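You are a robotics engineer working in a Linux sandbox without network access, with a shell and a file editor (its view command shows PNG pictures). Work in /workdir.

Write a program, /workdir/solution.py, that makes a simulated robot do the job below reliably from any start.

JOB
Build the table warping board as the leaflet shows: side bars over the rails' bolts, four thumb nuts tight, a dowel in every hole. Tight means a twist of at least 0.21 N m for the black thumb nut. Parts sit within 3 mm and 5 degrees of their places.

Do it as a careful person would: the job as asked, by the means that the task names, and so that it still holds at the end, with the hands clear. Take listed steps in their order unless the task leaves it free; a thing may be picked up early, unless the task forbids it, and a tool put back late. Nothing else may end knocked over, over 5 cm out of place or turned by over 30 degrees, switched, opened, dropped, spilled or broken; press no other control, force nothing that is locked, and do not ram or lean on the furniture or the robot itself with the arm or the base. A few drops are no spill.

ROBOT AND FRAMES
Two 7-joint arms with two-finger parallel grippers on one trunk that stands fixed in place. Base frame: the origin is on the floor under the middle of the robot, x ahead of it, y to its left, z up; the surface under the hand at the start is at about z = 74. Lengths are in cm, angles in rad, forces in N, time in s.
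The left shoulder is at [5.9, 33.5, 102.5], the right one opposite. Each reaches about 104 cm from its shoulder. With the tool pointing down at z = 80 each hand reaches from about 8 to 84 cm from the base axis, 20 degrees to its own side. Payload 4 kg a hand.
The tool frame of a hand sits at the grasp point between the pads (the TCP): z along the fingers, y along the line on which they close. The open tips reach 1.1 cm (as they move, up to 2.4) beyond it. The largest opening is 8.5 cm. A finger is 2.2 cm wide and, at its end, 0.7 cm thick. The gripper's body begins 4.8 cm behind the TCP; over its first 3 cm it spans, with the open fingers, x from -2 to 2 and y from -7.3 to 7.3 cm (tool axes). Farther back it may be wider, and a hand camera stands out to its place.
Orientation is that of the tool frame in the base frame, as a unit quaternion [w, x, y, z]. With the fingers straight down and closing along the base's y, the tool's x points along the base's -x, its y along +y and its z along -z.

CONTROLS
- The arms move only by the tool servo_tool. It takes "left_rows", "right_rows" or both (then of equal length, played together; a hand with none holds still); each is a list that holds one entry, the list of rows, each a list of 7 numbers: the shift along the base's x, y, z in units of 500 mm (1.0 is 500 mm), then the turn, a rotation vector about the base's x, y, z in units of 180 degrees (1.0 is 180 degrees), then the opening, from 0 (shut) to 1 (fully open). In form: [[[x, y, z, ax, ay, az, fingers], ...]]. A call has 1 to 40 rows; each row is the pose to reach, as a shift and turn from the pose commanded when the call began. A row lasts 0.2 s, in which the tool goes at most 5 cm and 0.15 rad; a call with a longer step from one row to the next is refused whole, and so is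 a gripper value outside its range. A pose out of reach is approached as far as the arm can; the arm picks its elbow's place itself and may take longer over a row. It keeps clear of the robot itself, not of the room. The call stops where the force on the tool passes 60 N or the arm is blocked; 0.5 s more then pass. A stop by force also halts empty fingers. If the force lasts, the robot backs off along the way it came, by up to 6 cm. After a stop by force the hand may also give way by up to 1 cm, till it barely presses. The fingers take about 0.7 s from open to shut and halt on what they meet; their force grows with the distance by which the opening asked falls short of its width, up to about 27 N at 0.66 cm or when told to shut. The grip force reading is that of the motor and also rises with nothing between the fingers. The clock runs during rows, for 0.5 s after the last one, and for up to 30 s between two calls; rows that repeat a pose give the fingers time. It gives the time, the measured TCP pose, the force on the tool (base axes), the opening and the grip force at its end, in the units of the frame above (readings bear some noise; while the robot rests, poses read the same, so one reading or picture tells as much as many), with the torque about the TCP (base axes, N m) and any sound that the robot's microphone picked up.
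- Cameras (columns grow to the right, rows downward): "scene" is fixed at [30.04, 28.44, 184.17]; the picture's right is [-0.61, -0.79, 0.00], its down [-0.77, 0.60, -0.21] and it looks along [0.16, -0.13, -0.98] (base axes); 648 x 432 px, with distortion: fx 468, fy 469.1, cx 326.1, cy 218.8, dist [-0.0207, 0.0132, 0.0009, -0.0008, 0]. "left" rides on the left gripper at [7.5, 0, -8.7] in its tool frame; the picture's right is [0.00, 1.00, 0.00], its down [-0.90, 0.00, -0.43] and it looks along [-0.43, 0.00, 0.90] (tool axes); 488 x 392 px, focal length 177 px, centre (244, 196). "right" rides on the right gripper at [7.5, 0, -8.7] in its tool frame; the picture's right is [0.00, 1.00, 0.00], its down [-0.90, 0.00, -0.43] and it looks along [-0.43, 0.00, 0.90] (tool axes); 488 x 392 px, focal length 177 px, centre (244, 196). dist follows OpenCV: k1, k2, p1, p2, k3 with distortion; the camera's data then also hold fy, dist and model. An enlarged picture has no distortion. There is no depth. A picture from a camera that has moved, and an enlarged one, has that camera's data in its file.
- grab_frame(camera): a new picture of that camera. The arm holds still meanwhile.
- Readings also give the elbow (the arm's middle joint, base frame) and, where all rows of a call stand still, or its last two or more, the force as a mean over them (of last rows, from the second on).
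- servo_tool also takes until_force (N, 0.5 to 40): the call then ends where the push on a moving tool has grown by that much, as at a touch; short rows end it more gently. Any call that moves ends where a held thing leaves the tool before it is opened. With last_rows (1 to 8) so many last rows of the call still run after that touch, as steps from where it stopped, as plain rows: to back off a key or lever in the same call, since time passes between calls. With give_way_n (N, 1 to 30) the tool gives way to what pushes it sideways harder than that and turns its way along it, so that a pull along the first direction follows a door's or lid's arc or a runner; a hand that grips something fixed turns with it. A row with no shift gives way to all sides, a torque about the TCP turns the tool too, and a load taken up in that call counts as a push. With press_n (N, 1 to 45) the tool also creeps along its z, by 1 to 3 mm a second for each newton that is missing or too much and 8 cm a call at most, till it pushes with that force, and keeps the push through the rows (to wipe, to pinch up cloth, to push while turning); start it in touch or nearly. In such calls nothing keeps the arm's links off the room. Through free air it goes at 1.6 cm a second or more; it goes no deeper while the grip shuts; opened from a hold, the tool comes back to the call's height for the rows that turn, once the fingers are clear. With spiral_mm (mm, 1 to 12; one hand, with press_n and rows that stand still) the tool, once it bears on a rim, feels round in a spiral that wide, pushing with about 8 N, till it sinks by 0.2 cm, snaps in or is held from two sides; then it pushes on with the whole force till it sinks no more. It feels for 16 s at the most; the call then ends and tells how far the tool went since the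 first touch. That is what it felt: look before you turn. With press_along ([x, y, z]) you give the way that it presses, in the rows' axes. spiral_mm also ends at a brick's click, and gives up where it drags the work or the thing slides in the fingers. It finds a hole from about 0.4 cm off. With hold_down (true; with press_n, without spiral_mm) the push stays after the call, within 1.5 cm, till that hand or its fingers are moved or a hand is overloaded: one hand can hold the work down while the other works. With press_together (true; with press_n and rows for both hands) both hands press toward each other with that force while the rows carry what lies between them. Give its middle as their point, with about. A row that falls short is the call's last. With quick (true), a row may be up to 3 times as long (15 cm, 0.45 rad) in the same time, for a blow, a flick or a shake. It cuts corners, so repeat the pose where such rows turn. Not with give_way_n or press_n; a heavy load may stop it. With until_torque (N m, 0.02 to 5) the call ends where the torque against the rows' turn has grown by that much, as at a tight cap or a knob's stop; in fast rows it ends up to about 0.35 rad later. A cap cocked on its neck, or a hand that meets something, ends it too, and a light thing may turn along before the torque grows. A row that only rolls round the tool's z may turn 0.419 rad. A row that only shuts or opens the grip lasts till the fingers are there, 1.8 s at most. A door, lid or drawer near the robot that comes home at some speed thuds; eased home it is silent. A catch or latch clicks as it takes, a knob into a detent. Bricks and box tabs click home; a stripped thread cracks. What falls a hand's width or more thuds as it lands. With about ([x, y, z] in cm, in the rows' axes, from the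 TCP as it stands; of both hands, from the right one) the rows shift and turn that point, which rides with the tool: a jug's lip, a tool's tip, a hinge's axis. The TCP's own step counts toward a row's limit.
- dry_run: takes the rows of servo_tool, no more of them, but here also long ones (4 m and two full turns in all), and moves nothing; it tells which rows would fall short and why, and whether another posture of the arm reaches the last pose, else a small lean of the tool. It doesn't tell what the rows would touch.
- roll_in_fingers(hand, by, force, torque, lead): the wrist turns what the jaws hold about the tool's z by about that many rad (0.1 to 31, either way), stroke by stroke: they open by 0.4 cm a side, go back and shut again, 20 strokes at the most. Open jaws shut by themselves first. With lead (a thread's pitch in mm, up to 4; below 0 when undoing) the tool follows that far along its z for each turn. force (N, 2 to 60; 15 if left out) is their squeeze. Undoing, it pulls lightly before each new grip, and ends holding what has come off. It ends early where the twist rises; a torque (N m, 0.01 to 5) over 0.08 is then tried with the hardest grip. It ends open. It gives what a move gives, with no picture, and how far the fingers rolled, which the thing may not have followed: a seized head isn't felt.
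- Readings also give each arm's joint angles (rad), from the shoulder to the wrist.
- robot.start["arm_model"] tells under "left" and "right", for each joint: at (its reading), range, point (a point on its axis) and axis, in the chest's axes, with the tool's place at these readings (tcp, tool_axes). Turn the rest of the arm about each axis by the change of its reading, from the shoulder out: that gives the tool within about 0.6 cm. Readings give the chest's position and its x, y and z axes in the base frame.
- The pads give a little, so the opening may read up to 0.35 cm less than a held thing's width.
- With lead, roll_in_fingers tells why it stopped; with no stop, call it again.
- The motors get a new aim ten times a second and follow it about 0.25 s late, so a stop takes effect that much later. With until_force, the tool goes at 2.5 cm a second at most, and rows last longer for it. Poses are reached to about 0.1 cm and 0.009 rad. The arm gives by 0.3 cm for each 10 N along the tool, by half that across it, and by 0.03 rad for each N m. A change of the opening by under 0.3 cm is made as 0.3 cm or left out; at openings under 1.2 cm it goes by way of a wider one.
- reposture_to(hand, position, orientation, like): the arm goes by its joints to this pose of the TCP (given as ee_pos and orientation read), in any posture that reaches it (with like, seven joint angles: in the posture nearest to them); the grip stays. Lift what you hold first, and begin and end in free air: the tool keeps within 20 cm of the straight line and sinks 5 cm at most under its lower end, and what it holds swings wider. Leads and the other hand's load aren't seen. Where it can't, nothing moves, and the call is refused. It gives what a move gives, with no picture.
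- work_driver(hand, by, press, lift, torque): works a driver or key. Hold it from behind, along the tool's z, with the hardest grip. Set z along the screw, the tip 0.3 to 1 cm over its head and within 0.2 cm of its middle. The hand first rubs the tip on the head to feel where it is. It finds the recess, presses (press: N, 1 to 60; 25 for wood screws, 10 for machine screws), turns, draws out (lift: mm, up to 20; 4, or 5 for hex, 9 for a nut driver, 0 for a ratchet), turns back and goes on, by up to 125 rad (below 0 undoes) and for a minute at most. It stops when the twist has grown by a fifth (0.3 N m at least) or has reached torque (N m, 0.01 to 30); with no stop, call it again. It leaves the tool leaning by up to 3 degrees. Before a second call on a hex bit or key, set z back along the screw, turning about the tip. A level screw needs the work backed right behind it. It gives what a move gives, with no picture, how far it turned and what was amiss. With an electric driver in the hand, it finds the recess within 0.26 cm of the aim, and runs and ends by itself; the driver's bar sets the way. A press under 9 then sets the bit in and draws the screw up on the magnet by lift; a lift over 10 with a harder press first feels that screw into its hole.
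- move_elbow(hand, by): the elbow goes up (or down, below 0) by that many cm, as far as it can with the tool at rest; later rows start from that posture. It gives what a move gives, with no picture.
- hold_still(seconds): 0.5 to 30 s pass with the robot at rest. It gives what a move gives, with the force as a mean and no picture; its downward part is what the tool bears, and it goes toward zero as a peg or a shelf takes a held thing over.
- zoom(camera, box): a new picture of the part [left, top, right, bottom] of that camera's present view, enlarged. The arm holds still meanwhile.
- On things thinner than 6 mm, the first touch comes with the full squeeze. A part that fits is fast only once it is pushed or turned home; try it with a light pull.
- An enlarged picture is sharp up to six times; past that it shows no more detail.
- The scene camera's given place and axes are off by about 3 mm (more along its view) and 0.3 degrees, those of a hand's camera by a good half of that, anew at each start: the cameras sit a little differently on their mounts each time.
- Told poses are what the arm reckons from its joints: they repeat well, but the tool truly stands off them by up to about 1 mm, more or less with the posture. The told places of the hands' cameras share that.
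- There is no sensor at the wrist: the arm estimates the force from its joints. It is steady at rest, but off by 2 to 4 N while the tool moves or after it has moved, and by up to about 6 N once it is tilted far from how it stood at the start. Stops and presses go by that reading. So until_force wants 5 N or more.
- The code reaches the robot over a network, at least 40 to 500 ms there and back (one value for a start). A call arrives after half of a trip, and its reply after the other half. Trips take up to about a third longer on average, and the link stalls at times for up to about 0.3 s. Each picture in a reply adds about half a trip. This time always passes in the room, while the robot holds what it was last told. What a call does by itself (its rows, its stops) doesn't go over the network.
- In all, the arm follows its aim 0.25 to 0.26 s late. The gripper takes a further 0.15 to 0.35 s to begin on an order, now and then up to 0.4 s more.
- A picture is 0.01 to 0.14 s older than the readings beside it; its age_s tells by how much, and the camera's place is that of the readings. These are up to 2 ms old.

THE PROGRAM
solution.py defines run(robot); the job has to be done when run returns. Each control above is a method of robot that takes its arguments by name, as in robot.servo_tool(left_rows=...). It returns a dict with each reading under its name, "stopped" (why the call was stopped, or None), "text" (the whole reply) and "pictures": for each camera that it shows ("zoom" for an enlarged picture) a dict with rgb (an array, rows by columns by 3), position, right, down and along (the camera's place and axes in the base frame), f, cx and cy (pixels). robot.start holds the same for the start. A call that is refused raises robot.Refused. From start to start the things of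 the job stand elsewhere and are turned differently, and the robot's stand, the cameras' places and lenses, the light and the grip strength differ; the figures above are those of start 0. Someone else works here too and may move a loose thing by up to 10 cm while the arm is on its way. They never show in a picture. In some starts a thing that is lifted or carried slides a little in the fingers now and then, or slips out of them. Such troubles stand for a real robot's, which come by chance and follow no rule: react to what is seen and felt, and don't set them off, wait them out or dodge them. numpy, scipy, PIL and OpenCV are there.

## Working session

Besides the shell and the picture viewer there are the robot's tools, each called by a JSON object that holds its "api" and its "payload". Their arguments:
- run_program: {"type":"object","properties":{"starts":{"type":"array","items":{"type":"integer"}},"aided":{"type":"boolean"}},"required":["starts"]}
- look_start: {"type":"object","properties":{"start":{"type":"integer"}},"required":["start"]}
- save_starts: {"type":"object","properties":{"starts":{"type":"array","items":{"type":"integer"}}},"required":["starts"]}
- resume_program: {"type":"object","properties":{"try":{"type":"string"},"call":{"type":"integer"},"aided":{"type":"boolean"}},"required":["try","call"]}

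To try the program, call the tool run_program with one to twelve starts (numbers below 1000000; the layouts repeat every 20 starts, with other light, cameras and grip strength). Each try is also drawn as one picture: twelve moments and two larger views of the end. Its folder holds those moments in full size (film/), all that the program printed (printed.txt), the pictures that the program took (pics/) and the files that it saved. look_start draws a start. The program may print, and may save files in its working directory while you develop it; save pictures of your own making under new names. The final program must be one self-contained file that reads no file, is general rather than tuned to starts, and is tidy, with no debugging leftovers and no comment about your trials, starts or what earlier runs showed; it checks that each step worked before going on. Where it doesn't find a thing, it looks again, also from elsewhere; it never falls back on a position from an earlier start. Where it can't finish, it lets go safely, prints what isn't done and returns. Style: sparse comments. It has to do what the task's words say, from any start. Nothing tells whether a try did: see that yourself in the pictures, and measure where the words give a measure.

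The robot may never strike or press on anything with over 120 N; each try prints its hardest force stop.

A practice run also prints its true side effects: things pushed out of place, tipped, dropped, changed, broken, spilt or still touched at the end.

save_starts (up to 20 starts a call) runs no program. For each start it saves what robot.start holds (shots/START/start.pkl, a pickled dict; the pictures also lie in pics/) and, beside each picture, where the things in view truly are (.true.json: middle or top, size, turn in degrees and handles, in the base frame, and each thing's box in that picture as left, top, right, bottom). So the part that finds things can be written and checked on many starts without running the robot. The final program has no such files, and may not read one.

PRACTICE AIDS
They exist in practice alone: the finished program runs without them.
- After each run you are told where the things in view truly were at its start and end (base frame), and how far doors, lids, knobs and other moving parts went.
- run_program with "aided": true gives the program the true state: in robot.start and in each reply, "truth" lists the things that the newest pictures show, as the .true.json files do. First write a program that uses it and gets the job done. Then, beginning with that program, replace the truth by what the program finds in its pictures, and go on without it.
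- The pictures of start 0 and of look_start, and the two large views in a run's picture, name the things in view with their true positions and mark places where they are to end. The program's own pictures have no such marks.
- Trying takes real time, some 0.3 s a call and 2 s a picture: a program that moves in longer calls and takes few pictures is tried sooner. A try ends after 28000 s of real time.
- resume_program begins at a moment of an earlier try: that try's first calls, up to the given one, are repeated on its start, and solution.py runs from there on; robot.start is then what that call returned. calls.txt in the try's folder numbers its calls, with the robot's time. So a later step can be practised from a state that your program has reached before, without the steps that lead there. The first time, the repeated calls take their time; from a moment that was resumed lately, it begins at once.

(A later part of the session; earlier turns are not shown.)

```bash
cd /workdir; cat src/a_core.py src/a_image.py
```

```text
"""Builds the table warping board: rails, side bars, thumb nuts, dowels. Lengths in cm, angles in rad."""
import itertools

import cv2
import numpy as np
from scipy import ndimage
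from scipy.optimize import least_squares
from scipy.spatial.distance import cdist
from scipy.spatial.transform import Rotation

PI = np.pi
UP = np.array([0.0, 0.0, 1.0])
FULL_OPENING = 8.5
UPPER_ARM, FOREARM, WRIST_LENGTH = 42.1, 31.4, 31.0
PARKING = {"left": (32, 60, 108), "right": (34, -45, 108)}
EASY_POSTURE = [0.0, 0.2, 0.0, 1.6, 0.0, 1.3, 0.0]
CAMERA_PLACE = np.array([7.5, 0.0, -8.8])
CAMERA_AXES = Rotation.from_euler("y", -0.4445).as_matrix() @ np.array([[0, -1, 0], [1, 0, 0], [0, 0, 1.0]])


class Trouble(Exception):
    """A step did not work out as it should."""


def wrap(angle, period=2 * PI):
    return (angle + period / 2) % period - period / 2


def unit(angle):
    return np.array([np.cos(angle), np.sin(angle), 0.0])


def normalised(vectors):
    return vectors / np.maximum(np.linalg.norm(vectors, axis=-1, keepdims=True), 1e-9)


def about_z(angle):
    return Rotation.from_euler("z", angle).as_matrix()


def at_height(point, z):
    return np.array([point[0], point[1], z], float)


def tool_axes(angles):
    """Axes of a tool that points down at angles (yaw, pitch, roll) = 0."""
    return Rotation.from_euler("ZYX", angles).as_matrix() @ np.diag([-1.0, 1.0, -1.0])


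def tool_angles(axes, near_yaw):
    yaw, pitch, roll = Rotation.from_matrix(axes @ np.diag([-1.0, 1.0, -1.0])).as_euler("ZYX")
    return np.array([near_yaw + wrap(yaw - near_yaw), pitch, roll])


def circle(count):
    return np.array([unit(angle) for angle in np.linspace(0, 2 * PI, count, endpoint=False)])


def plane_grid(centre, half, step):
    """Points of a level patch; rows run along x and columns along y."""
    half = np.broadcast_to(half, 2)
    x, y = np.meshgrid(*(np.arange(-h, h + 1e-6, step) for h in half), indexing="ij")
    return np.stack([x, y, 0 * x], -1) + centre


def apart(a, b):
    """Level distance."""
    return np.linalg.norm(np.asarray(a)[..., :2] - np.asarray(b)[..., :2], axis=-1)


def tip_depth(opening):
    """How far the fingertips reach beyond the TCP."""
    return np.interp(opening, [2.0, 3.4, 4.6, 6.0, 8.5], [2.41, 2.3, 2.16, 1.9, 1.07])


def facing(point, distance, angles, ahead=1.5):
    """The tool pose that has the point that far beyond the TCP and a little toward the camera."""
    return np.r_[point - tool_axes(angles) @ [ahead, 0, distance], angles]


class Pose:
    def __init__(self, pos, axes):
        self.pos, self.axes = np.array(pos, float), np.array(axes, float)

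    @classmethod
    def flat(cls, pos, yaw):
        return cls(pos, about_z(yaw))

    def __call__(self, points):
        return self.pos + np.asarray(points, float) @ self.axes.T

    def __mul__(self, other):
        return Pose(self(other.pos), self.axes @ other.axes)

    def inverse(self):
        return Pose(-self.pos @ self.axes, self.axes.T)

    def nudged(self, change):
        return self * Pose(change[:3], Rotation.from_rotvec(change[3:]).as_matrix())

    @property
    def yaw(self):
        return np.arctan2(self.axes[1, 0], self.axes[0, 0])

    @property
    def tilt(self):
        return np.arccos(min(abs(self.axes[2, 2]), 1.0))


class View:
    """A picture of a hand camera with the tool pose that it was taken from."""

    def __init__(self, picture, tcp, mount):
        self.rgb = np.asarray(picture["rgb"], np.float32)
        self.f = picture["f"]
        self.centre = np.array([picture["cx"], picture["cy"]])
        left, _, right = np.linalg.svd(np.stack([picture[k] for k in ("right", "down", "along")], 1))
        self.tool = left @ right @ CAMERA_AXES.T
        self.tcp = np.array(tcp, float)
        self.set_mount(mount)

    def set_mount(self, mount):
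        self.origin = self.tcp + self.tool @ (CAMERA_PLACE + mount[:3])
        self.axes = self.tool @ Rotation.from_rotvec(mount[3:]).as_matrix() @ CAMERA_AXES

    def project(self, points):
        local = (np.asarray(points, float) - self.origin) @ self.axes
        return self.centre + self.f * local[..., :2] / np.maximum(local[..., 2:], 1e-3)

    def rays(self, pixels):
        flat = (np.asarray(pixels, float) - self.centre) / self.f
        return np.concatenate([flat, np.ones_like(flat[..., :1])], -1) @ self.axes.T

    def on_plane(self, pixels, z):
        rays = self.rays(pixels)
        return self.origin + rays * ((z - self.origin[2]) / rays[..., 2])[..., None]

    def sample(self, points, image=None):
        """Colours where the points fall in the picture; NaN outside it."""
        pixels = (self.project(points) - 0.5).astype(np.float32)
        image = self.rgb if image is None else image
        return cv2.remap(image, pixels[..., 0], pixels[..., 1], cv2.INTER_LINEAR, borderValue=(np.nan,) * 4)

    def in_front(self, points):
        """Whether the points lie in the part of the picture that the gripper leaves free."""
        local = (points - self.origin) @ self.axes
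        return local[..., 1] < 0.13 * local[..., 2]

    def patch(self, z, step, half=45):
        """A level grid over what the picture shows."""
        width, height = self.rgb.shape[1::-1]
        return plane_grid(self.on_plane([width / 2, height / 3], z), min(half * 200 / self.f + 4, half), step)


class Arm:
    def __init__(self, robot, side):
        self.robot, self.side = robot, side
        model = robot.start["arm_model"][side]
        self.shoulder = np.array(robot.start["chest position"]) + np.array(model["point"][1])
        self.partner, self.calibrated = None, False
        self.roll_sign = -np.sign(np.dot(model["axis"][6], model["tool_axes"][2]))
        self.lens = robot.start["pictures"].get(side) or robot.grab_frame(camera=side)["pictures"][side]
        self.mount = np.zeros(6)
        self.read(robot.start, anew=True)
        self.opening = min(self.width, FULL_OPENING)
        self.adopt()

    def read(self, reply, anew=False):
        self.pos = np.array(reply[self.side + "_ee_pos"], float)
        w, x, y, z = reply[self.side + "_orientation"]
        self.axes = Rotation.from_quat([x, y, z, w]).as_matrix()
        self.width = reply[self.side + "_gripper_width"]
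        self.joints = np.array(reply[self.side + "_joint angles"], float)
        near_yaw = self.easy_yaw(self.pos) + self.roll_sign * self.joints[6] if anew else self.angles[0]
        self.angles = tool_angles(self.axes, near_yaw)
        self.reply = reply

    def adopt(self, share=1.0):
        """Draws the reckoned command toward the measured pose."""
        if share == 1.0:
            self.aim = np.r_[self.pos, self.angles]
        else:
            self.aim = self.aim + share * (np.r_[self.pos, self.angles] - self.aim)

    def easy_yaw(self, point):
        """The yaw at which the last joint is in the middle of its range."""
        return PI + np.arctan2(point[1] - self.shoulder[1], point[0] - self.shoulder[0])

    def yaw_near(self, point, yaw, period=2 * PI):
        easy = self.easy_yaw(point)
        return easy + wrap(yaw - easy, period)

    def reach_margin(self, point, angles=(0, 0, 0)):
        wrist = np.asarray(point, float) - WRIST_LENGTH * tool_axes(angles)[:, 2]
        span = np.linalg.norm(wrist - self.shoulder, axis=-1)
        return np.minimum(span - 24.5, 72.0 - span)

    def at_ease(self, pose):
        """Whether a pose is in reach with the elbow up, and the wrist bent down and off its stops."""
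        axes = tool_axes(pose[3:])
        way = pose[:3] - WRIST_LENGTH * axes[:, 2] - self.shoulder
        span = np.linalg.norm(way)
        if not 24.8 < span < 71.7:
            return False
        dip = np.arccos((span ** 2 + FOREARM ** 2 - UPPER_ARM ** 2) / (2 * FOREARM * span)) - np.arcsin(way[2] / span)
        along, _, over = Rotation.from_euler("ZY", [np.arctan2(way[1], way[0]), dip]).as_matrix().T @ axes
        return over[2] < -0.2 and along[2] > -0.32 and abs(np.arctan2(along[1], along[0])) < 2.6

    def can_work(self, pose, height):
        """Whether the arm can come down to a pose from that height, clear of the trunk and of its partner."""
        wrist = pose[:3] - WRIST_LENGTH * tool_axes(pose[3:])[:, 2]
        return (abs(pose[3] - self.easy_yaw(pose)) < 2.3 and wrist[0] > 15
                and apart(wrist, PARKING[self.partner.side]) > 15
                and self.at_ease(pose) and self.at_ease(np.r_[pose[:2], height, pose[3:]]))

    def can_turn(self, start, end):
        """Whether the wrist stays at ease between two tilted poses."""
        return max(abs(start[4]), abs(end[4])) < 0.35 or all(map(self.at_ease, np.linspace(start, end, 7)[1:-1]))

    def effort(self, pose):
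        """Small where the wrist is at ease and the hand on its own side."""
        return 0.03 * abs(pose[3] - self.easy_yaw(pose)) + 0.005 * abs(pose[1] - self.shoulder[1])

    def pose_for(self, goal, held, near_yaw=None):
        """The pose that brings a held thing to its goal."""
        hand = goal * held.inverse()
        return np.r_[hand.pos, tool_angles(hand.axes, self.aim[3] if near_yaw is None else near_yaw)]

    def pose(self, pos=None, yaw=None, pitch=None, roll=None):
        pose = self.aim.copy()
        if pos is not None:
            pose[:3] = pos
        if yaw is not None:
            pose[3:] = yaw, 0.0, 0.0
        if pitch is not None:
            pose[4] = pitch
        if roll is not None:
            pose[5] = roll
        return pose

    def play(self, poses, **options):
        """One servo call through the poses, one a row."""
        start = tool_axes(self.aim[3:])
        rows = [[*((pose[:3] - self.aim[:3]) / 50),
                 *(Rotation.from_matrix(tool_axes(pose[3:]) @ start.T).as_rotvec() / PI),
                 self.opening / FULL_OPENING] for pose in poses]
        reply = self.robot.servo_tool(**{self.side + "_rows": [np.array(rows).tolist()]}, **options)
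        self.read(reply)
        self.aim = np.array(poses[-1], float)
        miss = np.r_[self.pos, self.angles] - self.aim
        arrived = not reply["stopped"] and np.linalg.norm(miss[:3]) < 0.6 and np.abs(miss[3:]).max() < 0.06
        self.adopt(0.15 if arrived and "press_n" not in options else 1.0)
        return arrived

    def follow(self, waypoints, speed=18.0, opening=None, rest=0, **options):
        """Straight legs through the waypoints; tells whether the last one was reached."""
        if opening is not None:
            self.opening = float(np.clip(opening, 0, FULL_OPENING))
        poses, last = [], self.aim
        for target in waypoints:
            step = target - last
            count = max(np.linalg.norm(step[:3]) / (0.2 * speed), np.abs(step[3:]).sum() / 0.14, 1)
            count = int(np.ceil(count - 1e-6))
            poses += [last + step * (k + 1) / count for k in range(count)]
            last = target
        poses += [last] * rest
        while poses:
            count = 1
            while (count < min(40, len(poses)) and np.abs(poses[count][:3] - self.aim[:3]).max() < 48
                   and np.abs(poses[count][3:] - self.aim[3:]).sum() < 3.0):
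                count += 1
            if not self.play(poses[:count], **options):
                return False
            poses = poses[count:]
        return True

    def move(self, pos=None, yaw=None, pitch=None, roll=None, **options):
        return self.follow([self.pose(pos, yaw, pitch, roll)], **options)

    def settle(self, target, points=((0, 0, 0),), tolerance=0.04, **options):
        """Comes at a pose afresh until friction leaves these points of the tool's frame close to their places."""
        self.go(target, **options)
        wanted = Pose(target[:3], tool_axes(target[3:]))(points)
        for count in range(8):
            if apart(self.hand(points), wanted).max() < tolerance * (1 + count / 6):
                break
            aim = self.aim + 0.3 * (target - np.r_[self.pos, self.angles])
            self.play([aim + [0.2, 0.2, 0.4, 0.03, 0, 0]] * 2 + [aim])
        log("settled", count, apart(self.hand(points), wanted).max().round(3))

    def route(self, target, height):
        """Up to the height, across and down."""
        start, end = self.aim.copy(), target.copy()
        start[2], end[2] = max(start[2], height), max(end[2], height)
        return [b for a, b in zip((self.aim, start, end), (start, end, target)) if np.abs(b - a).max() > 1e-6] or [target]

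    def unwind(self):
        """Takes the joints back to an easy posture, high over the table."""
        place = np.array([40, self.shoulder[1], 112])
        for _ in range(4):
            relief = -0.1 * self.roll_sign * self.joints[6]
            yaw = self.aim[3] + self.easy_yaw(place) - self.easy_yaw(self.pos) + 4 * relief
            if self.follow(self.route(self.pose(place, yaw), 96)):
                break
            self.follow([self.aim + [0, 0, 0.5, relief, 0, 0]])
        self.read(self.robot.reposture_to(hand=self.side, position=place.tolist(), orientation=[0, 1, 0, 0],
                                          like=EASY_POSTURE), anew=True)
        self.adopt()
        log("unwound", self.joints)

    def fly(self, target, height, **options):
        """Goes to a pose by way of a height; where its joints have wound up, the arm first takes them back."""
        shoulder, wrist, bend = np.abs(self.joints[[0, 2]]).max(), abs(self.joints[4]), self.joints[5]
        if height and not self.holds and (shoulder > 1.9 or wrist > 1.6 or bend < 0.15):
            self.unwind()
        arrived = self.follow(self.route(target, height), **options)
        if height and not arrived and not self.reply["stopped"] and self.at_ease(target):
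            self.unwind()
            arrived = self.follow(self.route(target, height), **options)
        return arrived

    def park(self):
        place = PARKING[self.side]
        if np.linalg.norm(self.pos - place) > 6:
            self.fly(self.pose(place, PI), 100)
        if np.linalg.norm(self.pos - place) > 10:
            raise Trouble(f"the {self.side} arm cannot get out of the way")

    def travel(self, target, height, **options):
        """Only one arm works at a time."""
        self.partner.park()
        return self.fly(target, height, **options)

    def grip(self, opening):
        self.move(opening=opening)

    @property
    def hand(self):
        return Pose(self.pos, self.axes)

    @property
    def holds(self):
        return self.width > self.opening + 0.5

    def go(self, target, height=0.0, **options):
        if not self.travel(target, height, **options):
            raise Trouble(f"the {self.side} hand did not get where it should ({self.reply['stopped'] or 'out of reach'})")

    def lower(self, place, speed=1.5, force=6):
        """Goes down to a place or height unless a touch stops it twice in one spot; gives the height that is left."""
        place = at_height(self.aim, place) if np.isscalar(place) else place
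        for _ in range(4):
            before = self.pos[2]
            if self.move(place, speed=speed, until_force=force) or before - self.pos[2] < 0.12:
                break
        return self.pos[2] - place[2]

    def rise(self, by, **options):
        return self.move(self.aim[:3] + by * UP, **{"speed": 8, **options})

    def check_hold(self, width, name):
        if abs(self.width - width) > 0.4 or "left the tool" in (self.reply.get("stopped") or ""):
            raise Trouble(f"the {name} is not in the fingers")

    def viewpoint(self, point, distance, yaw=None, ahead=1.5):
        """The most upright pose within reach that has the point in plain view, that far beyond the TCP."""
        yaw = self.easy_yaw(point) if yaw is None else yaw
        poses = [facing(point, distance, (yaw, pitch, 0), ahead) for pitch in (0, 0.15, -0.15, 0.3, -0.3, 0.45, 0.6)]
        return max(poses, key=lambda pose: min(self.reach_margin(pose[:3], pose[3:]), 0.5))

    def look(self, points=None, margin=0.0):
        """A picture, enlarged around the points where they are given."""
        if points is None:
            return View(self.robot.grab_frame(camera=self.side)["pictures"][self.side], self.pos, self.mount)
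        points = (np.reshape(points, (-1, 1, 3)) + margin * circle(8)).reshape(-1, 3)
        local = (self.hand.inverse()(points) - CAMERA_PLACE) @ CAMERA_AXES
        pixels = [self.lens["cx"], self.lens["cy"]] + self.lens["f"] * local[:, :2] / np.maximum(local[:, 2:], 1.0)
        half = np.array(self.lens["rgb"].shape[1::-1]) / 2
        low, high = np.clip(pixels.min(0), 0, 2 * half), np.clip(pixels.max(0), 0, 2 * half)
        size = half * np.clip(np.max((high - low) / (2 * half)), 1 / 6, 0.99)
        middle = np.clip((low + high) / 2, size, 2 * half - size)
        reply = self.robot.zoom(camera=self.side, box=np.r_[middle - size, middle + size].tolist())
        return View(reply["pictures"]["zoom"], self.pos, self.mount)


def blurred(image, sigma):
    return cv2.GaussianBlur(image, (0, 0), sigma)


def brightness(rgb):
    return np.log(rgb.mean(-1) + 6)


def redness(rgb):
    return np.log((rgb[..., 0] + 4) / (rgb[..., 1] + 4))


def greenness(rgb):
    """High on the table, near zero on grey things, whatever the colour cast."""
    return np.log((rgb[..., 1] + 4) ** 2 / ((rgb[..., 0] + 4) * (rgb[..., 2] + 4)))


def wood_light(rgb):
    """Highest on the upper faces of the rails and bars."""
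    return rgb[..., 0] - 0.6 * rgb[..., 1]


def tint(rgb):
    """Colour as brightness and two hues, scaled so that 1 is a clear difference."""
    return np.stack([brightness(rgb) / 0.25, redness(rgb) / 0.14, greenness(rgb) / 0.22], -1)


def pick_pixels(image, pixels):
    pixels = (pixels - 0.5).astype(np.float32)
    return cv2.remap(image, pixels[..., 0], pixels[..., 1], cv2.INTER_LINEAR, borderMode=cv2.BORDER_REPLICATE)


def outline(view, skin, pitch):
    """Points on the outline of a convex body and their outward directions in the picture."""
    pixels = view.project(skin)
    hull = cv2.convexHull(pixels.astype(np.float32), returnPoints=False).ravel()
    points, normals = [], []
    for a, b in zip(hull, np.roll(hull, -1)):
        count = int(np.linalg.norm(skin[b] - skin[a]) / pitch) + 1
        points += [skin[a] + (k + 0.5) / count * (skin[b] - skin[a]) for k in range(count)]
        side = pixels[b] - pixels[a]
        normals += [np.array([side[1], -side[0]]) / (np.linalg.norm(side) + 1e-9)] * count
    return np.array(points), np.array(normals)


def ring_mean(image, inner, outer):
    size = int(np.ceil(outer))
    distance = np.hypot(*np.mgrid[-size:size + 1, -size:size + 1])
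    kernel = ((distance >= inner) & (distance <= outer)).astype(np.float32)
    return cv2.filter2D(image.astype(np.float32), -1, kernel / kernel.sum())


def shifted_round(image, radius, count):
    """For each cell, the values on a circle around it."""
    return np.stack([np.roll(image, np.round(radius * way[:2]).astype(int), (0, 1)) for way in circle(count)])


def peaks(image, threshold, spacing):
    cells = np.argwhere((image == ndimage.maximum_filter(image, spacing)) & (image > threshold))
    return tuple(cells[np.argsort(-image[tuple(cells.T)])].T)


def summit(values, offsets):
    """Where each row of values peaks, and whether that is a true peak."""
    best = 1 + values[:, 1:-1].argmax(1)
    before, top, after = (values[np.arange(len(best)), best + k] for k in (-1, 0, 1))
    shift = np.clip(0.5 * (before - after) / np.minimum(before - 2 * top + after, -1e-6), -0.5, 0.5)
    return offsets[best] + shift * (offsets[1] - offsets[0]), top >= np.maximum(before, after)


def slopes(profiles, offsets, blur):
    sigma = max(blur / (offsets[1] - offsets[0]), 1)
    return ndimage.gaussian_filter1d(np.nan_to_num(profiles), sigma, 1, order=1, mode="nearest")


def steepest(profiles, offsets, blur):
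    """Where each profile rises most steeply, and whether that can be trusted."""
    found, good = summit(slopes(profiles, offsets, blur), offsets)
    return found, good & np.isfinite(profiles).all(1)


def soften(errors):
    """Keeps stray edge points from pulling a fit."""
    return np.sign(errors) * np.sqrt(np.log1p(errors ** 2))


def fit_circle(view, image, centre, radius, search):
    """The level circle near the centre where the image rises going outward, and the share of it that shows."""
    pixel = np.linalg.norm(view.origin - centre) / view.f
    around = circle(40)
    spots = plane_grid(centre, search, 0.06).reshape(-1, 1, 3)
    inner, outer = (view.sample(spots + (radius + gap) * around, image) for gap in (-0.1, 0.1))
    rise = np.nan_to_num(outer - inner)
    centre = spots[np.argmax(np.clip(rise, None, np.percentile(rise, 97)).mean(1)), 0]
    for reach in (0.16, 0.1):
        offsets = np.linspace(-1, 1, 31) * (reach + pixel)
        profiles = view.sample(centre + around[:, None] * (radius + offsets)[:, None], image)
        found, good = steepest(profiles, offsets, 1.2 * pixel)
        good &= profiles[:, -6:].mean(1) - profiles[:, :6].mean(1) > 0.08
        ways = np.c_[around[:, :2], np.ones(40)][good]
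        fit = least_squares(lambda v: np.r_[soften((ways @ v - found[good]) / 0.03), v / [1, 1, 0.02]], np.zeros(3))
        centre = centre + [*fit.x[:2], 0]
    return centre, np.sum(np.abs(ways @ fit.x - found[good]) < 0.03 + 0.5 * pixel) / 40


def colour_steps(colours, pixels, normals, offsets):
    """How sharply the colour changes along the normals."""
    profiles = pick_pixels(colours, pixels[:, None] + offsets[:, None] * normals[:, None])
    return np.linalg.norm(slopes(profiles, offsets, 1.3), axis=-1) / (offsets[1] - offsets[0])


def fit_body(views, edges, start, freedom, reaches, change=(0,) * 6):
    """Refines a pose by the colour steps along edges(view, pose); freedom is the expected size of its errors.

    Each of several views may be a little off. Also gives the least share of the edges that a view bears out."""
    freedom = np.r_[freedom, np.full(2 * len(views), 0.04 if len(views) > 1 else 0.0005)]
    pose, change = start.nudged(change), np.r_[change, np.zeros(2 * len(views))]
    colours = [tint(blurred(view.rgb, 0.8)) for view in views]
    for reach in reaches:
        seen = []
        for view, image, shift in zip(views, colours, change[6:].reshape(-1, 2)):
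            points, normals = edges(view, pose)
            scale = view.f / np.linalg.norm(view.origin - points.mean(0))
            pixels = view.project(points) + scale * shift
            offsets = np.linspace(-1, 1, 41) * (reach * scale + 1.5)
            steps = colour_steps(image, pixels, normals, offsets)
            found, good = summit(steps, offsets)
            good &= steps.max(1) > 0.08
            seen.append((view, pose.inverse()(points), normals, pixels + found[:, None] * normals, scale, good))

        def errors(values):
            trial, shifts = start.nudged(values[:6]), values[6:].reshape(-1, 2)
            return [np.sum(((view.project(trial(points)) - pixels) / scale + shift) * normals, 1)[good]
                    for (view, points, normals, pixels, scale, good), shift in zip(seen, shifts)]

        change = least_squares(lambda v: np.r_[soften(np.concatenate(errors(v)) / (0.3 * reach)), v / freedom],
                               change, x_scale=freedom, max_nfev=25).x
        pose = start.nudged(change[:6])
    return pose, min(np.sum(np.abs(error) < 0.06) / len(entry[1]) for entry, error in zip(seen, errors(change)))
```

```bash
cd /workdir; cat src/e_dowels.py src/f_plan.py src/g_bench.py
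```

```text
# A dowel is given by its two ends; the second is the one that is gripped, GRASP_DEPTH in from it.
DOWEL_LENGTH, DOWEL_RADIUS, GRASP_DEPTH, HOLE_DEPTH, RACK_FOOT = 11.0, 0.6, 1.5, 1.8, 0.8
DOWEL_WEIGHTS = np.array([0.5, 0.25, 0.25])


def upright(tops, length=DOWEL_LENGTH - HOLE_DEPTH):
    """The ends of standing dowels, as far as they are out of their holes."""
    return np.asarray(tops)[..., None, :] - [length * UP, 0 * UP]


def dowel_marks(view):
    """The tint, a lightness in which dowels stand out from what they lie on, and where the hue suits them."""
    rgb = blurred(view.rgb, max(view.f / 700, 0.6))
    hue = (redness(rgb) > -0.05) & (redness(rgb) < 0.38) & (greenness(rgb) < 0.28)
    return tint(rgb).astype(np.float32), np.dstack([np.log(rgb @ [0.4, 0.2, 0.4] + 6), hue]).astype(np.float32)


def dowel_match(view, ends, gap, pale):
    """For dowels between these ends (n x 2 x 3), how clearly their sides and each of their ends show (up to 1).

    Where the light falls on a dowel it is pale; else any change of colour counts."""
    marks = dowel_marks(view)[pale]

    def marks_at(points):
        return pick_pixels(marks, view.project(points).reshape(len(ends), -1, 2)).reshape(*points.shape[:-1], -1)

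    def contrast(points, ways):
        inner, outer = marks_at(points - gap * ways), marks_at(points + gap * ways)
        if pale:
            return np.clip((inner[..., 0] - outer[..., 0]) / 0.15, -0.3, 1) * inner[..., 1]
        return np.tanh(np.sum((inner - outer) ** 2, -1) / 0.6)

    axes, sights = normalised(ends - ends[:, ::-1]), normalised(ends - view.origin)
    across = normalised(np.cross(axes[:, :1], sights[:, :1]))
    spine = np.linspace(ends[:, 0], ends[:, 1], 14, axis=1)[:, 1:-1]
    sides = np.minimum(*(contrast(spine + DOWEL_RADIUS * way, way) for way in (across, -across)))
    slant = np.sum(axes * sights, -1, keepdims=True)
    along, slant, across = normalised(axes - slant * sights)[:, :, None], np.abs(slant)[..., None], across[:, None]
    cos, sin = (wave(np.linspace(-1, 1, 7))[:, None] for wave in (np.cos, np.sin))
    rims = ends[:, :, None] + 0.48 * (cos * slant * along + sin * across)
    tips = contrast(rims, normalised(cos * along + sin * slant * across)).mean(2)
    if not pale:
        beyond = marks_at(rims[:, :, 3:4] + along * [[0.3], [-0.25], [-0.5], [-0.75]])
        odd = np.sum((beyond - np.median(marks_at(spine), 1)[:, None, None])[..., 1:] ** 2, -1)
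        alike = 1 / (1 + (odd / 3) ** 2)
        tips *= alike[..., 1:].min(2) * (1 - 0.35 * alike[..., 0])
    return np.c_[sides.mean(1), tips]


def dowel_scores(views, ends, gap, pale):
    chunks = np.array_split(ends, len(ends) // 8000 + 1)
    return np.vstack([np.mean([dowel_match(view, chunk, gap, pale) for view in views], 0) for chunk in chunks])


def fit_dowel(views, ends, shift, tilt, across=(0.6, 0.8, 0), pale=False):
    """Finds a dowel near these ends, given how far off its grasp point and its lean may be (y lies across).

    Also tells how clearly its sides and ends show."""
    axis, length = normalised(ends[1] - ends[0]), np.linalg.norm(ends[1] - ends[0])
    side = normalised(np.cross(across, axis))
    start = Pose(ends[1] - GRASP_DEPTH * axis, np.c_[side, np.cross(axis, side), axis])
    local = upright(GRASP_DEPTH * UP, length)
    skin = np.vstack([radius * circle(36) + local[0] + height * UP
                      for radius, height in ((0.46, 0), (0.6, 0.3), (0.6, length - 0.3), (0.46, length))])
    freedom = np.r_[np.broadcast_to(shift, 3), np.broadcast_to(tilt, 2), 0.001]
    change, draws = np.zeros(6), freedom * np.random.default_rng(0).normal(size=(3000, 6))
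    for share, gap in ((1.3, 0.3), (0.6, 0.18), (0.3, 0.1)):
        trials = change + share * draws
        axes = Rotation.from_rotvec(trials[:, 3:]).apply(UP)
        scores = dowel_scores(views, start(trials[:, None, :3] + local[:, 2:] * axes[:, None]), gap, pale)
        change = trials[np.argmax(scores @ DOWEL_WEIGHTS - 0.005 * np.sum((trials / freedom) ** 2, 1))]
    pose, _ = fit_body(views, lambda view, at: outline(view, at(skin), 0.4), start, freedom, (0.15, 0.07), change)
    return pose(local), np.maximum(dowel_scores(views, pose(local)[None], 0.25 if pale else 0.12, pale)[0], 0)


def spot_standing_dowels(views, centre, half):
    """Tops at the height of the centre on which all the views agree, best first."""
    step = 0.2
    grid, scores = plane_grid(centre, half, step), []
    for view in views:
        light, hue = np.moveaxis(np.nan_to_num(view.sample(grid, dowel_marks(view)[1])), -1, 0)
        rise = ring_mean(light, 0, 0.4 / step) - np.sort(shifted_round(light, 0.95 / step, 16), 0)[8:11].mean(0)
        body = dowel_scores([view], upright(grid.reshape(-1, 3)), 0.3, True) @ [0.4, 0.3, 0.3]
        scores.append((np.clip(rise / 0.2, -0.3, 1) * ring_mean(hue, 0, 0.4 / step) + body.reshape(hue.shape)) / 2)
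    score = blurred((np.mean(scores, 0) + np.min(scores, 0)) / 2, 0.7)
    cells = peaks(score, 0.33, 19)
    log("tops", score[cells])
    return grid[cells]


def pale_ridges(view, centre, half):
    """Middles and directions of strips as wide as a dowel at the height of the centre, best first."""
    marks, found, ridges = dowel_marks(view)[1], [], []
    for yaw in np.arange(0, PI, 0.08):
        grid = Pose.flat(centre, yaw)(plane_grid(np.zeros(3), half, 0.2))
        light, hue = np.moveaxis(np.nan_to_num(view.sample(grid, marks)), -1, 0)
        ridge = np.clip((light - np.maximum(np.roll(light, 5, 1), np.roll(light, -5, 1))) / 0.2, 0, 1) * hue
        score = blurred(ndimage.uniform_filter1d(ridge, 45, 0), 1.5)
        cells = peaks(score, 0.25, (41, 7))
        found += [(value, point, yaw) for value, point in zip(score[cells], grid[cells])]
    for _, point, yaw in sorted(found, key=lambda entry: -entry[0]):
        if all(np.any(np.abs(other.inverse()(point)[:2]) > [6, 0.9]) for other in ridges):
            ridges.append(Pose.flat(point, yaw))
    return ridges


def spot_fallen_dowels(views, centre, half):
    """The ends of what looks like dowels that lie or lean around the centre, best first."""
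    found, eye = [], views[0].origin
    slide, rise, slope = (values.reshape(-1, 1, 1) for values in np.meshgrid(
        np.arange(-3, 3.1, 0.5), np.arange(-1.2, 6, 0.3), np.arange(-1.2, 1.21, 0.06)))
    for ridge in pale_ridges(views[0], at_height(centre, TABLE + 1.8), half)[:30]:
        way, sight = ridge.axes[:, 0], (eye - ridge.pos) / (eye - ridge.pos)[2]
        axes = np.cos(slope) * way + np.sin(slope) * normalised(sight - sight @ way * way)
        trials = ridge.pos + slide * way + rise * sight + axes * [[-DOWEL_LENGTH / 2], [DOWEL_LENGTH / 2]]
        trials = trials[np.abs(trials[:, :, 2].min(1) - TABLE - 1.9) < 1.7]
        scores = dowel_scores(views, trials, 0.4, True) @ DOWEL_WEIGHTS
        if scores.max() > 0.4:
            ends, shown = fit_dowel(views, trials[scores.argmax()], 0.3, 0.04, pale=True)
            found.append((shown[0] * shown.prod(), ends))
    log("fallen?", sorted([round(score, 2) for score, _ in found])[::-1][:4])
    return [ends for score, ends in sorted(found, key=lambda entry: -entry[0]) if score > 0.12]


# Places in the frame of the head rail; the bolts are listed in the order in which they get their nuts.
MIDDLE, FOOT_PLACE = Pose.flat([0, -12, 0], 0), Pose.flat([0, -24, 0], 0)
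BAR_PLACES = {"right": Pose.flat([16, -12, 0], PI / 2), "left": Pose.flat([-16, -12, 0], PI / 2)}
BOLTS = (("head", "right"), ("foot", "right"), ("head", "left"), ("foot", "left"))
SHAPES = {"head": HEAD, "right": BAR, "left": BAR, "foot": FOOT}


def frame_shape():
    """The joined frame, about its middle."""
    shape = Shape("frame", 36.0, [])
    for name, place in {"head": Pose.flat([0, 0, 0], 0), "foot": FOOT_PLACE, **BAR_PLACES}.items():
        part, place = SHAPES[name], MIDDLE.inverse() * place
        use = part.uppermost
        shape.add(place(part.points[use]), part.normals[use] @ place.axes.T, part.drops[use], part.groups[use])
    return shape


FRAME = frame_shape()


def bolt_place(rail, bar):
    return np.array([16.0 if bar == "right" else -16.0, 0.0 if rail == "head" else -24.0, THICK])


class Ground:
    """Where the table has been seen bare."""
    STEP = 0.25

    def __init__(self, z):
        self.grid = plane_grid([50, 10, z], (45, 75), self.STEP)
        self.bare = np.zeros(self.grid.shape[:2], bool)

    def add(self, view):
        near = np.linalg.norm(self.grid - view.origin, axis=-1) < 70
        self.bare |= ndimage.binary_opening(near & bare_table(view, self.grid, 0.8), iterations=2)

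    def room(self, head):
        """Distance from each cell to what is not bare (below zero inside), once the head rail is away."""
        local = np.abs(head.inverse()(self.grid))
        bare = self.bare | (local[..., 0] < HEAD.length / 2 + 1.0) & (local[..., 1] < 3.6)
        specks, count = ndimage.label(~bare)
        bare |= np.isin(specks, np.flatnonzero(np.bincount(specks.ravel(), minlength=count) < 30))
        return self.STEP * (ndimage.distance_transform_edt(bare) - ndimage.distance_transform_edt(~bare))

    def backdrop(self, head, x):
        """What stands beyond x, as cylinders that rise steeply from its edge."""
        points, depth = self.grid[::8, ::8], -self.room(head)[::8, ::8]
        near = (points[..., 0] > x) & (depth > 0) & (depth < 14)
        return cylinders(points[near] + (1 + 2 * depth[near, None]) * UP, 1.2)

    def at(self, image, points):
        cells = np.round((points[..., :2] - self.grid[0, 0, :2]) / self.STEP).astype(int)
        return image[np.clip(cells[..., 0], 0, image.shape[0] - 1), np.clip(cells[..., 1], 0, image.shape[1] - 1)]


def choose_site(ground, head, dowels, arms):
    """The pose of the head rail that leaves most room around the board and has all bolts within reach."""
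    lines = (([-16, 0], [16, 0], 4.0), ([-16, -24], [16, -24], 3.0), ([16, -24], [16, 0], 2.8),
             ([-16, -24], [-16, 0], 2.7), ([-17.5, -25.5], [17.5, -25.5], 1.2), ([17.5, -25.5], [17.5, 1.5], 1.2),
             ([-17.5, -25.5], [-17.5, 1.5], 1.2), ([16, -14], [16, -10], 4.2))
    spots = np.vstack([np.linspace([*a, 0], [*b, 0], 17) for a, b, _ in lines])
    needs, room = np.repeat([need for _, _, need in lines], 17), ground.room(head)
    bolts = np.array([bolt_place(*bolt) for bolt in BOLTS])
    handles = np.array([[0, 0, 0], FOOT_PLACE.pos] + [place.pos for place in BAR_PLACES.values()])

    def spare(places, yaw):
        def world(points):
            return places[:, None] + points @ about_z(yaw).T

        margins = [(ground.at(room, world(spots)) - needs).min(1),
                   np.max([arm.reach_margin(world(bolts) + 2.7 * UP) for arm in arms], 0).min(1),
                   arms[0].reach_margin(world(handles) + 3 * UP).min(1)]
        if len(dowels):
            margins.append(apart(world(np.vstack([bolts, handles]))[:, :, None], dowels).min((1, 2)) - 7.8)
        return np.min(margins, 0)

    if spare(head.pos[None], head.yaw)[0] > 0.6 and abs(wrap(head.yaw + PI / 2)) < 0.4 and head.tilt < 0.015:
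        return Pose.flat(head.pos, head.yaw)
    places = plane_grid([55, 15, ground.grid[0, 0, 2]], (15, 22), 0.5).reshape(-1, 3)
    options = []
    for yaw in np.linspace(-0.3, 0.3, 21) - PI / 2:
        margin = spare(places, yaw)
        worth = np.minimum(margin, 1.5) - 0.02 * apart(places, head.pos) - abs(yaw + PI / 2)
        options.append((worth.max(), Pose.flat(places[worth.argmax()], yaw)))
    return max(options, key=lambda option: option[0])[1]


def hand_skin(opening):
    """Points on the fingers, knuckles, body and camera, from the middle of the fingertips."""
    jaw = opening / 2
    boxes = [(-1.1, 1.1, jaw, jaw + 0.7, 0, 0), (-1.1, 1.1, jaw, jaw + 1.35, 0.65, 2.8),
             (-1.4, 1.4, jaw, jaw + 3.2, 3.9, 4.7), (-2, 2, 0, jaw + 4, 5.5, 6.4), (-2, 2, 0, 7.0, 7.2, 11),
             (-5.5, -3, 0, 1.7, 10.3, 14), (6.3, 9.9, 0, 1.6, 10.4, 13), (-3.8, 3.8, 0, 3.8, 11.9, 18)]
    points = []
    for x0, x1, y0, y1, low, high in boxes:
        spans = [np.linspace(a, b, int((b - a) / step) + 2) for a, b, step in ((x0, x1, 1), (y0, y1, 1), (low, high, 2))]
        points += [(x, side * y, -h) for x, y, h in itertools.product(*spans) for side in (-1, 1)
                   if x in (x0, x1) or y in (y0, y1) or h == low]
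    return np.unique(points, axis=0)


def room_at(points, obstacles, headroom):
    """For each point, the level gap to the upright cylinders (x, y, radius, top) that come up to its height."""
    obstacles = obstacles[obstacles[:, 3] + headroom > points[:, 2].min()]
    gaps = cdist(points[:, :2], obstacles[:, :2]) - obstacles[:, 2]
    return np.where(points[:, 2:] < obstacles[:, 3] + headroom, gaps, np.inf).min(1, initial=5.0)


def clearance(skin, tips, angles, obstacles, headroom=0.4):
    """Level gap between the hand and the obstacles as it comes straight down."""
    return room_at(tips + skin @ tool_axes(angles).T, obstacles[apart(obstacles, tips) < 22], headroom).min()


def detours(start, end):
    """The straight way and ways that swing out to either side of it, but not toward the table's edge."""
    way = end - start
    aside = np.r_[unit(np.arctan2(way[1], way[0]) + PI / 2), 0, 0, 0]
    turns = [start + share * way + swing * aside for share in (0.0, 0.25, 0.5) for swing in (-20, -12, -6, 6, 12, 20)]
    return [[end]] + [[turn, end] for turn in turns if turn[0] > min(start[0], end[0], 36)]


def low_route(waypoints, body, obstacles):
    """Poses along the waypoints that keep the body (points in the tool's frame) just clear of all that is under it."""
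    poses = [waypoints[0]]
    for a, b in zip(waypoints, waypoints[1:]):
        count = int(max(apart(a, b) / 2.0, np.abs(b - a)[3:].sum() / 0.1)) + 1
        poses += list(np.linspace(a, b, count + 1)[1:])
    poses = np.array(poses)
    for pose in poses:
        points = at_height(pose, 0) + body @ tool_axes(pose[3:]).T
        near = obstacles[apart(obstacles, pose) < apart(points, pose).max() + 4]
        under = np.where(cdist(points[:, :2], near[:, :2]) < near[:, 2] + 1.0, near[:, 3], 0)
        pose[2] = (under.max(1, initial=TABLE + 1.2) - points[:, 2]).max() + 1.0
    poses[:, 2] = ndimage.maximum_filter1d(poses[:, 2], 3)
    return poses


def cylinders(tops, radius):
    tops = np.reshape(tops, (-1, 3))
    return np.c_[tops[:, :2], np.full(len(tops), radius), tops[:, 2]]


CLEAR_HEIGHT = 90.5
LOOKOUTS = np.array([(44, 45), (44, 15), (44, -20), (58, 45), (58, 15), (58, -20), (32, 15), (34, -16), (34, 50),
                     (44, 68), (44, -42)], float)
RACK_TOP = TABLE + RACK_FOOT + DOWEL_LENGTH


def attempt(step, recover, tries):
    """Runs a step until it goes through without trouble."""
    for count in range(tries):
        try:
            if count:
                recover()
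            return step()
        except Trouble as trouble:
            log("TROUBLE", trouble)
            if count == tries - 1:
                raise


class Bench:
    """The two arms and what is known of the things on the table."""

    def __init__(self, robot):
        self.robot = robot
        self.arms = self.left, self.right = Arm(robot, "left"), Arm(robot, "right")
        self.left.partner, self.right.partner = self.right, self.left
        self.beams = {}
        self.rack, self.rack_body = np.zeros((0, 3)), np.zeros((0, 3))
        self.standing, self.nuts, self.backdrop = np.zeros((0, 3)), np.zeros((0, 3)), np.zeros((0, 4))

    @property
    def middle(self):
        return self.beams["head"] * MIDDLE

    def over_frame(self, points, margin=0.0):
        return np.all(np.abs(self.middle.inverse()(points))[:, :2] < np.add([18, 14], margin), 1)

    def nearest_arm(self, point):
        return max(self.arms, key=lambda arm: min(arm.reach_margin(point), 6) + 2 * arm.calibrated
                   - 0.01 * apart(arm.pos, point))

    def lookout(self, place):
        """Takes a hand high over a place, or as near to that as it gets."""
        arm = self.left if place[1] > 0 else self.right
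        arm.travel(arm.pose(at_height(place, 108), PI), 100, opening=FULL_OPENING)
        return arm

    def lookouts(self, near):
        """Takes a hand to one lookout after the other, the nearest first."""
        for place in LOOKOUTS[np.argsort(apart(LOOKOUTS, near))]:
            yield self.lookout(place)

    def let_go(self):
        """Sets down whatever the hands hold and takes them up."""
        for arm in self.arms:
            if arm.holds:
                arm.move(rest=5)
            if arm.holds:
                arm.lower(TABLE + 2.7, speed=2.5)
                arm.grip(arm.width + 1.2)
            if arm.pos[2] < CLEAR_HEIGHT:
                arm.rise(CLEAR_HEIGHT - arm.aim[2])

    def carry(self, arm, load, routes, skip=None):
        """Takes the load (points in the tool's frame) by the lowest of the routes, so that it could not fall far."""
        width, obstacles = arm.width, self.obstacles(skip)
        body = np.vstack([np.reshape(load, (-1, 3)), hand_skin(width) + tip_depth(width) * UP])
        for again in (False, True):
            if again:
                arm.unwind()
            poses = min((low_route([arm.aim, *route], body, obstacles) for route in routes),
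                        key=lambda poses: np.sum(poses[:, 2] - poses[:, 2].min() + 4)
                        + 100 * sum(not arm.at_ease(pose) for pose in poses))
            log("carry", len(poses), poses[:, 2].round(1).tolist())
            arrived = arm.follow(poses[:1], speed=5)
            arm.check_hold(width, "load")
            arrived = arrived and arm.follow(poses[1:], speed=12)
            arm.check_hold(width, "load")
            if arrived:
                return
            if arm.reply["stopped"] or skip:
                break
        raise Trouble("a load could not be brought along its way")

    def pick_out(self, name, views):
        """The best match for a beam in the pictures that is not one of the other beams."""
        shape = SHAPES[name]
        taken = [pose(SHAPES[other].spine()) for other, pose in self.beams.items() if other != name]
        found = [result for view in views for result in find_beams(view, shape, TABLE + BOARD / 2)]
        for score, pose in sorted(found, key=lambda result: -result[0]):
            spine = pose(shape.spine())[:, None]
            if score > 0.7 and all(np.median(apart(spine, other).min(1)) > 2 for other in taken):
                return pose
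        return None

    def measure(self, arm, name, pose):
        """A beam's exact pose from close above, or None if it is not there."""
        shape = SHAPES[name]
        arm.go(arm.viewpoint(pose(THICK * UP), 16, arm.yaw_near(pose.pos, pose.yaw + PI / 2, PI)), CLEAR_HEIGHT)
        view = arm.look(pose(shape.corners), 2.0)
        covered = shape is not BAR and any(
            apart(bar(BAR.spine())[:, None], pose(shape.spine()[[0, -1]])).min() < 1.5
            for other, bar in self.beams.items() if other in BAR_PLACES)
        return fit_beam(view, shape, pose, covered)

    def locate(self, name):
        """Looks for a beam where it was last seen, then all around."""
        last = self.beams.get(name)
        pose = last and self.measure(self.left, name, last)
        lookouts = self.lookouts(last.pos if last else LOOKOUTS[0])
        while pose is None:
            arm = next(lookouts, None)
            if arm is None:
                raise Trouble(f"the {SHAPES[name].name} is nowhere to be seen")
            guess = self.pick_out(name, [arm.look()])
            pose = guess and self.measure(self.left, name, guess)
        log("located", name, pose.pos.round(3).tolist(), np.degrees(pose.yaw).round(2), round(pose.tilt, 3))
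        self.beams[name] = pose
        return pose

    def view_frame(self, arm, margin=1.5):
        middle = self.middle
        yaw = arm.yaw_near(middle.pos, middle.yaw + PI / 2, PI)
        arm.go(arm.viewpoint(middle(THICK * UP), 27, yaw, 3.5), CLEAR_HEIGHT, opening=FULL_OPENING)
        return arm.look(middle([[x, y, THICK] for x in (-18, 18) for y in (-14, 14)]), margin)

    def measure_frame(self, view, bars):
        """Measures the rails and these bars against each other in one picture; tells whether all were there."""
        names, poses, found = ("head", "foot", *bars), {}, True
        for name in names:
            shape, pose = SHAPES[name], self.beams[name]
            pose = best_near(view, shape, Pose.flat(at_height(pose.pos, TABLE), pose.yaw))
            poses[name], inliers = fit_edges(view, shape, pose, LEVEL, shape.uppermost if bars else None)
            found &= borne_out(shape, inliers) and abs(poses[name].pos[2] - TABLE) < 0.45
        if found:
            level = np.mean([poses[name].pos[2] for name in bars or names])
            for name, pose in poses.items():
                self.beams[name] = fit_edges(view, SHAPES[name], Pose.flat(at_height(pose.pos, level), pose.yaw),
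                                             ON_TABLE, SHAPES[name].uppermost, (0.15, 0.1))[0]
        log("frame", found, self.beams["head"].pos.round(2).tolist(), np.degrees(self.beams["head"].yaw).round(2), *[(name, (self.beams["head"].inverse() * self.beams[name]).pos[:2].round(2).tolist(), float(np.degrees(wrap(self.beams[name].yaw - self.beams["head"].yaw, PI / 2)).round(2))) for name in names[1:]])
        return found

    def follow_frame(self):
        """Finds the joined frame anew, close to where it was or else farther off; gives the picture."""
        arm, searches = self.nearest_arm(self.middle(30 * UP)), ((12.0, 0.8), (3.0, 0.3), (0.6, 0.15))
        for margin, first in ((1.5, 1), (13, 0)):
            view, pose = self.view_frame(arm, margin), self.middle
            for reach, step in searches[first:]:
                pose = best_near(view, FRAME, pose, reach, step)
            pose, inliers = fit_edges(view, FRAME, pose, reaches=(0.3, 0.2))
            log("follow", first, pose.pos, np.degrees(pose.yaw).round(2), inliers[FRAME.groups < 0].mean())
            if inliers[FRAME.groups < 0].mean() > 0.65 and abs(pose.pos[2] - TABLE) < 0.45:
                change = pose * self.middle.inverse()
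                self.beams.update({name: change * beam for name, beam in self.beams.items()})
                return view
        raise Trouble("the frame is not where it was")

    def foot_errors(self):
        """How far the foot rail's bolts are off their places, along and across the head rail."""
        bolts = [[16, 0, 0], [-16, 0, 0]]
        return np.abs((self.beams["head"].inverse() * self.beams["foot"])(bolts) - FOOT_PLACE(bolts)).max(0)[:2]

    def survey(self):
        """Gets a first idea of where everything is; gives the pictures."""
        views = [View(arm.lens, arm.pos, arm.mount) for arm in self.arms]
        views += [self.lookout(place).look() for place in LOOKOUTS[2::-1]]
        for name in SHAPES:
            pose = self.pick_out(name, views[3:])
            if pose is not None:
                self.beams[name] = pose
        return views

    def around(self, point, distance, half):
        """Pictures of a place from three sides."""
        arm, views = self.nearest_arm(point + distance * UP), []
        pose = arm.viewpoint(point, distance)
        for shift in ((0, 0, 0), (-8, 7, 0), (-8, -7, 0)):
            arm.travel(pose + np.r_[tool_axes((pose[3], 0, 0)) @ shift, 0, 0, 0], CLEAR_HEIGHT, opening=FULL_OPENING)
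            views.append(arm.look(point, half))
        return views

    def scan_rack(self, centre):
        """Notes the dowels that stand around a place, apart from those in the frame."""
        for _ in range(2):
            centre = at_height(centre, RACK_TOP)
            tops = spot_standing_dowels(self.around(centre, 19, 14), centre, 16)
            if self.beams.get("foot") and len(self.standing):
                tops = tops[~self.over_frame(tops)]
            self.rack = tops[apart(tops, np.median(tops, 0)) < 15] if len(tops) else tops
            log("rack", len(self.rack), self.rack[:, :2].round(1).tolist())
            if not len(self.rack) or apart(self.rack.mean(0), centre) < 7:
                break
            centre = self.rack.mean(0)
        for a, b in itertools.combinations_with_replacement(self.rack, 2):
            if apart(a, b) < 7 and apart(self.rack_body, (a + b) / 2).min(initial=9) > 1:
                self.rack_body = np.vstack([self.rack_body, at_height((a + b) / 2, TABLE + 2.6)])

    def find_rack(self):
        """Looks for the rack where it was last seen, then all around."""
        last = self.rack_body.mean(0) if len(self.rack_body) else LOOKOUTS[2]
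        for place in (last, *LOOKOUTS[np.argsort(apart(LOOKOUTS, last))]):
            self.scan_rack(place)
            if len(self.rack):
                return
        raise Trouble("no dowel is to be seen")

    def spot_nuts(self, arm):
        """Notes what looks like a nut in enlarged pictures from where the hand is."""
        for ahead, aside in itertools.product((11, -5), (-9, 9)):
            view = arm.look(at_height(arm.pos + [ahead, aside, 0], TABLE), 12)
            for point, score in zip(*spot_nuts(view, TABLE + 1.8)):
                if score > 0.8 and apart(self.nuts, point).min(initial=9) > 2:
                    log("nut?", point, score)
                    self.nuts = np.vstack([self.nuts, point])

    def obstacles(self, skip=None):
        """Everything known as upright cylinders."""
        parts = [self.dowels(), self.backdrop, cylinders(self.rack_body, 2.7),
                 cylinders(self.nuts + 0.2 * UP, NUT_RADIUS + 0.2)]
        for name, pose in self.beams.items():
            if name != skip:
                parts.append(cylinders(pose(SHAPES[name].spine()), 2.1))
                if name not in BAR_PLACES:
                    parts.append(cylinders(pose([[x, 0, THICK + NUT_HEIGHT] for x in (-16, 16)]), NUT_RADIUS))
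        return np.vstack(parts)

    def dowels(self):
        return cylinders(np.vstack([self.rack, self.standing]), DOWEL_RADIUS + 0.05)
```

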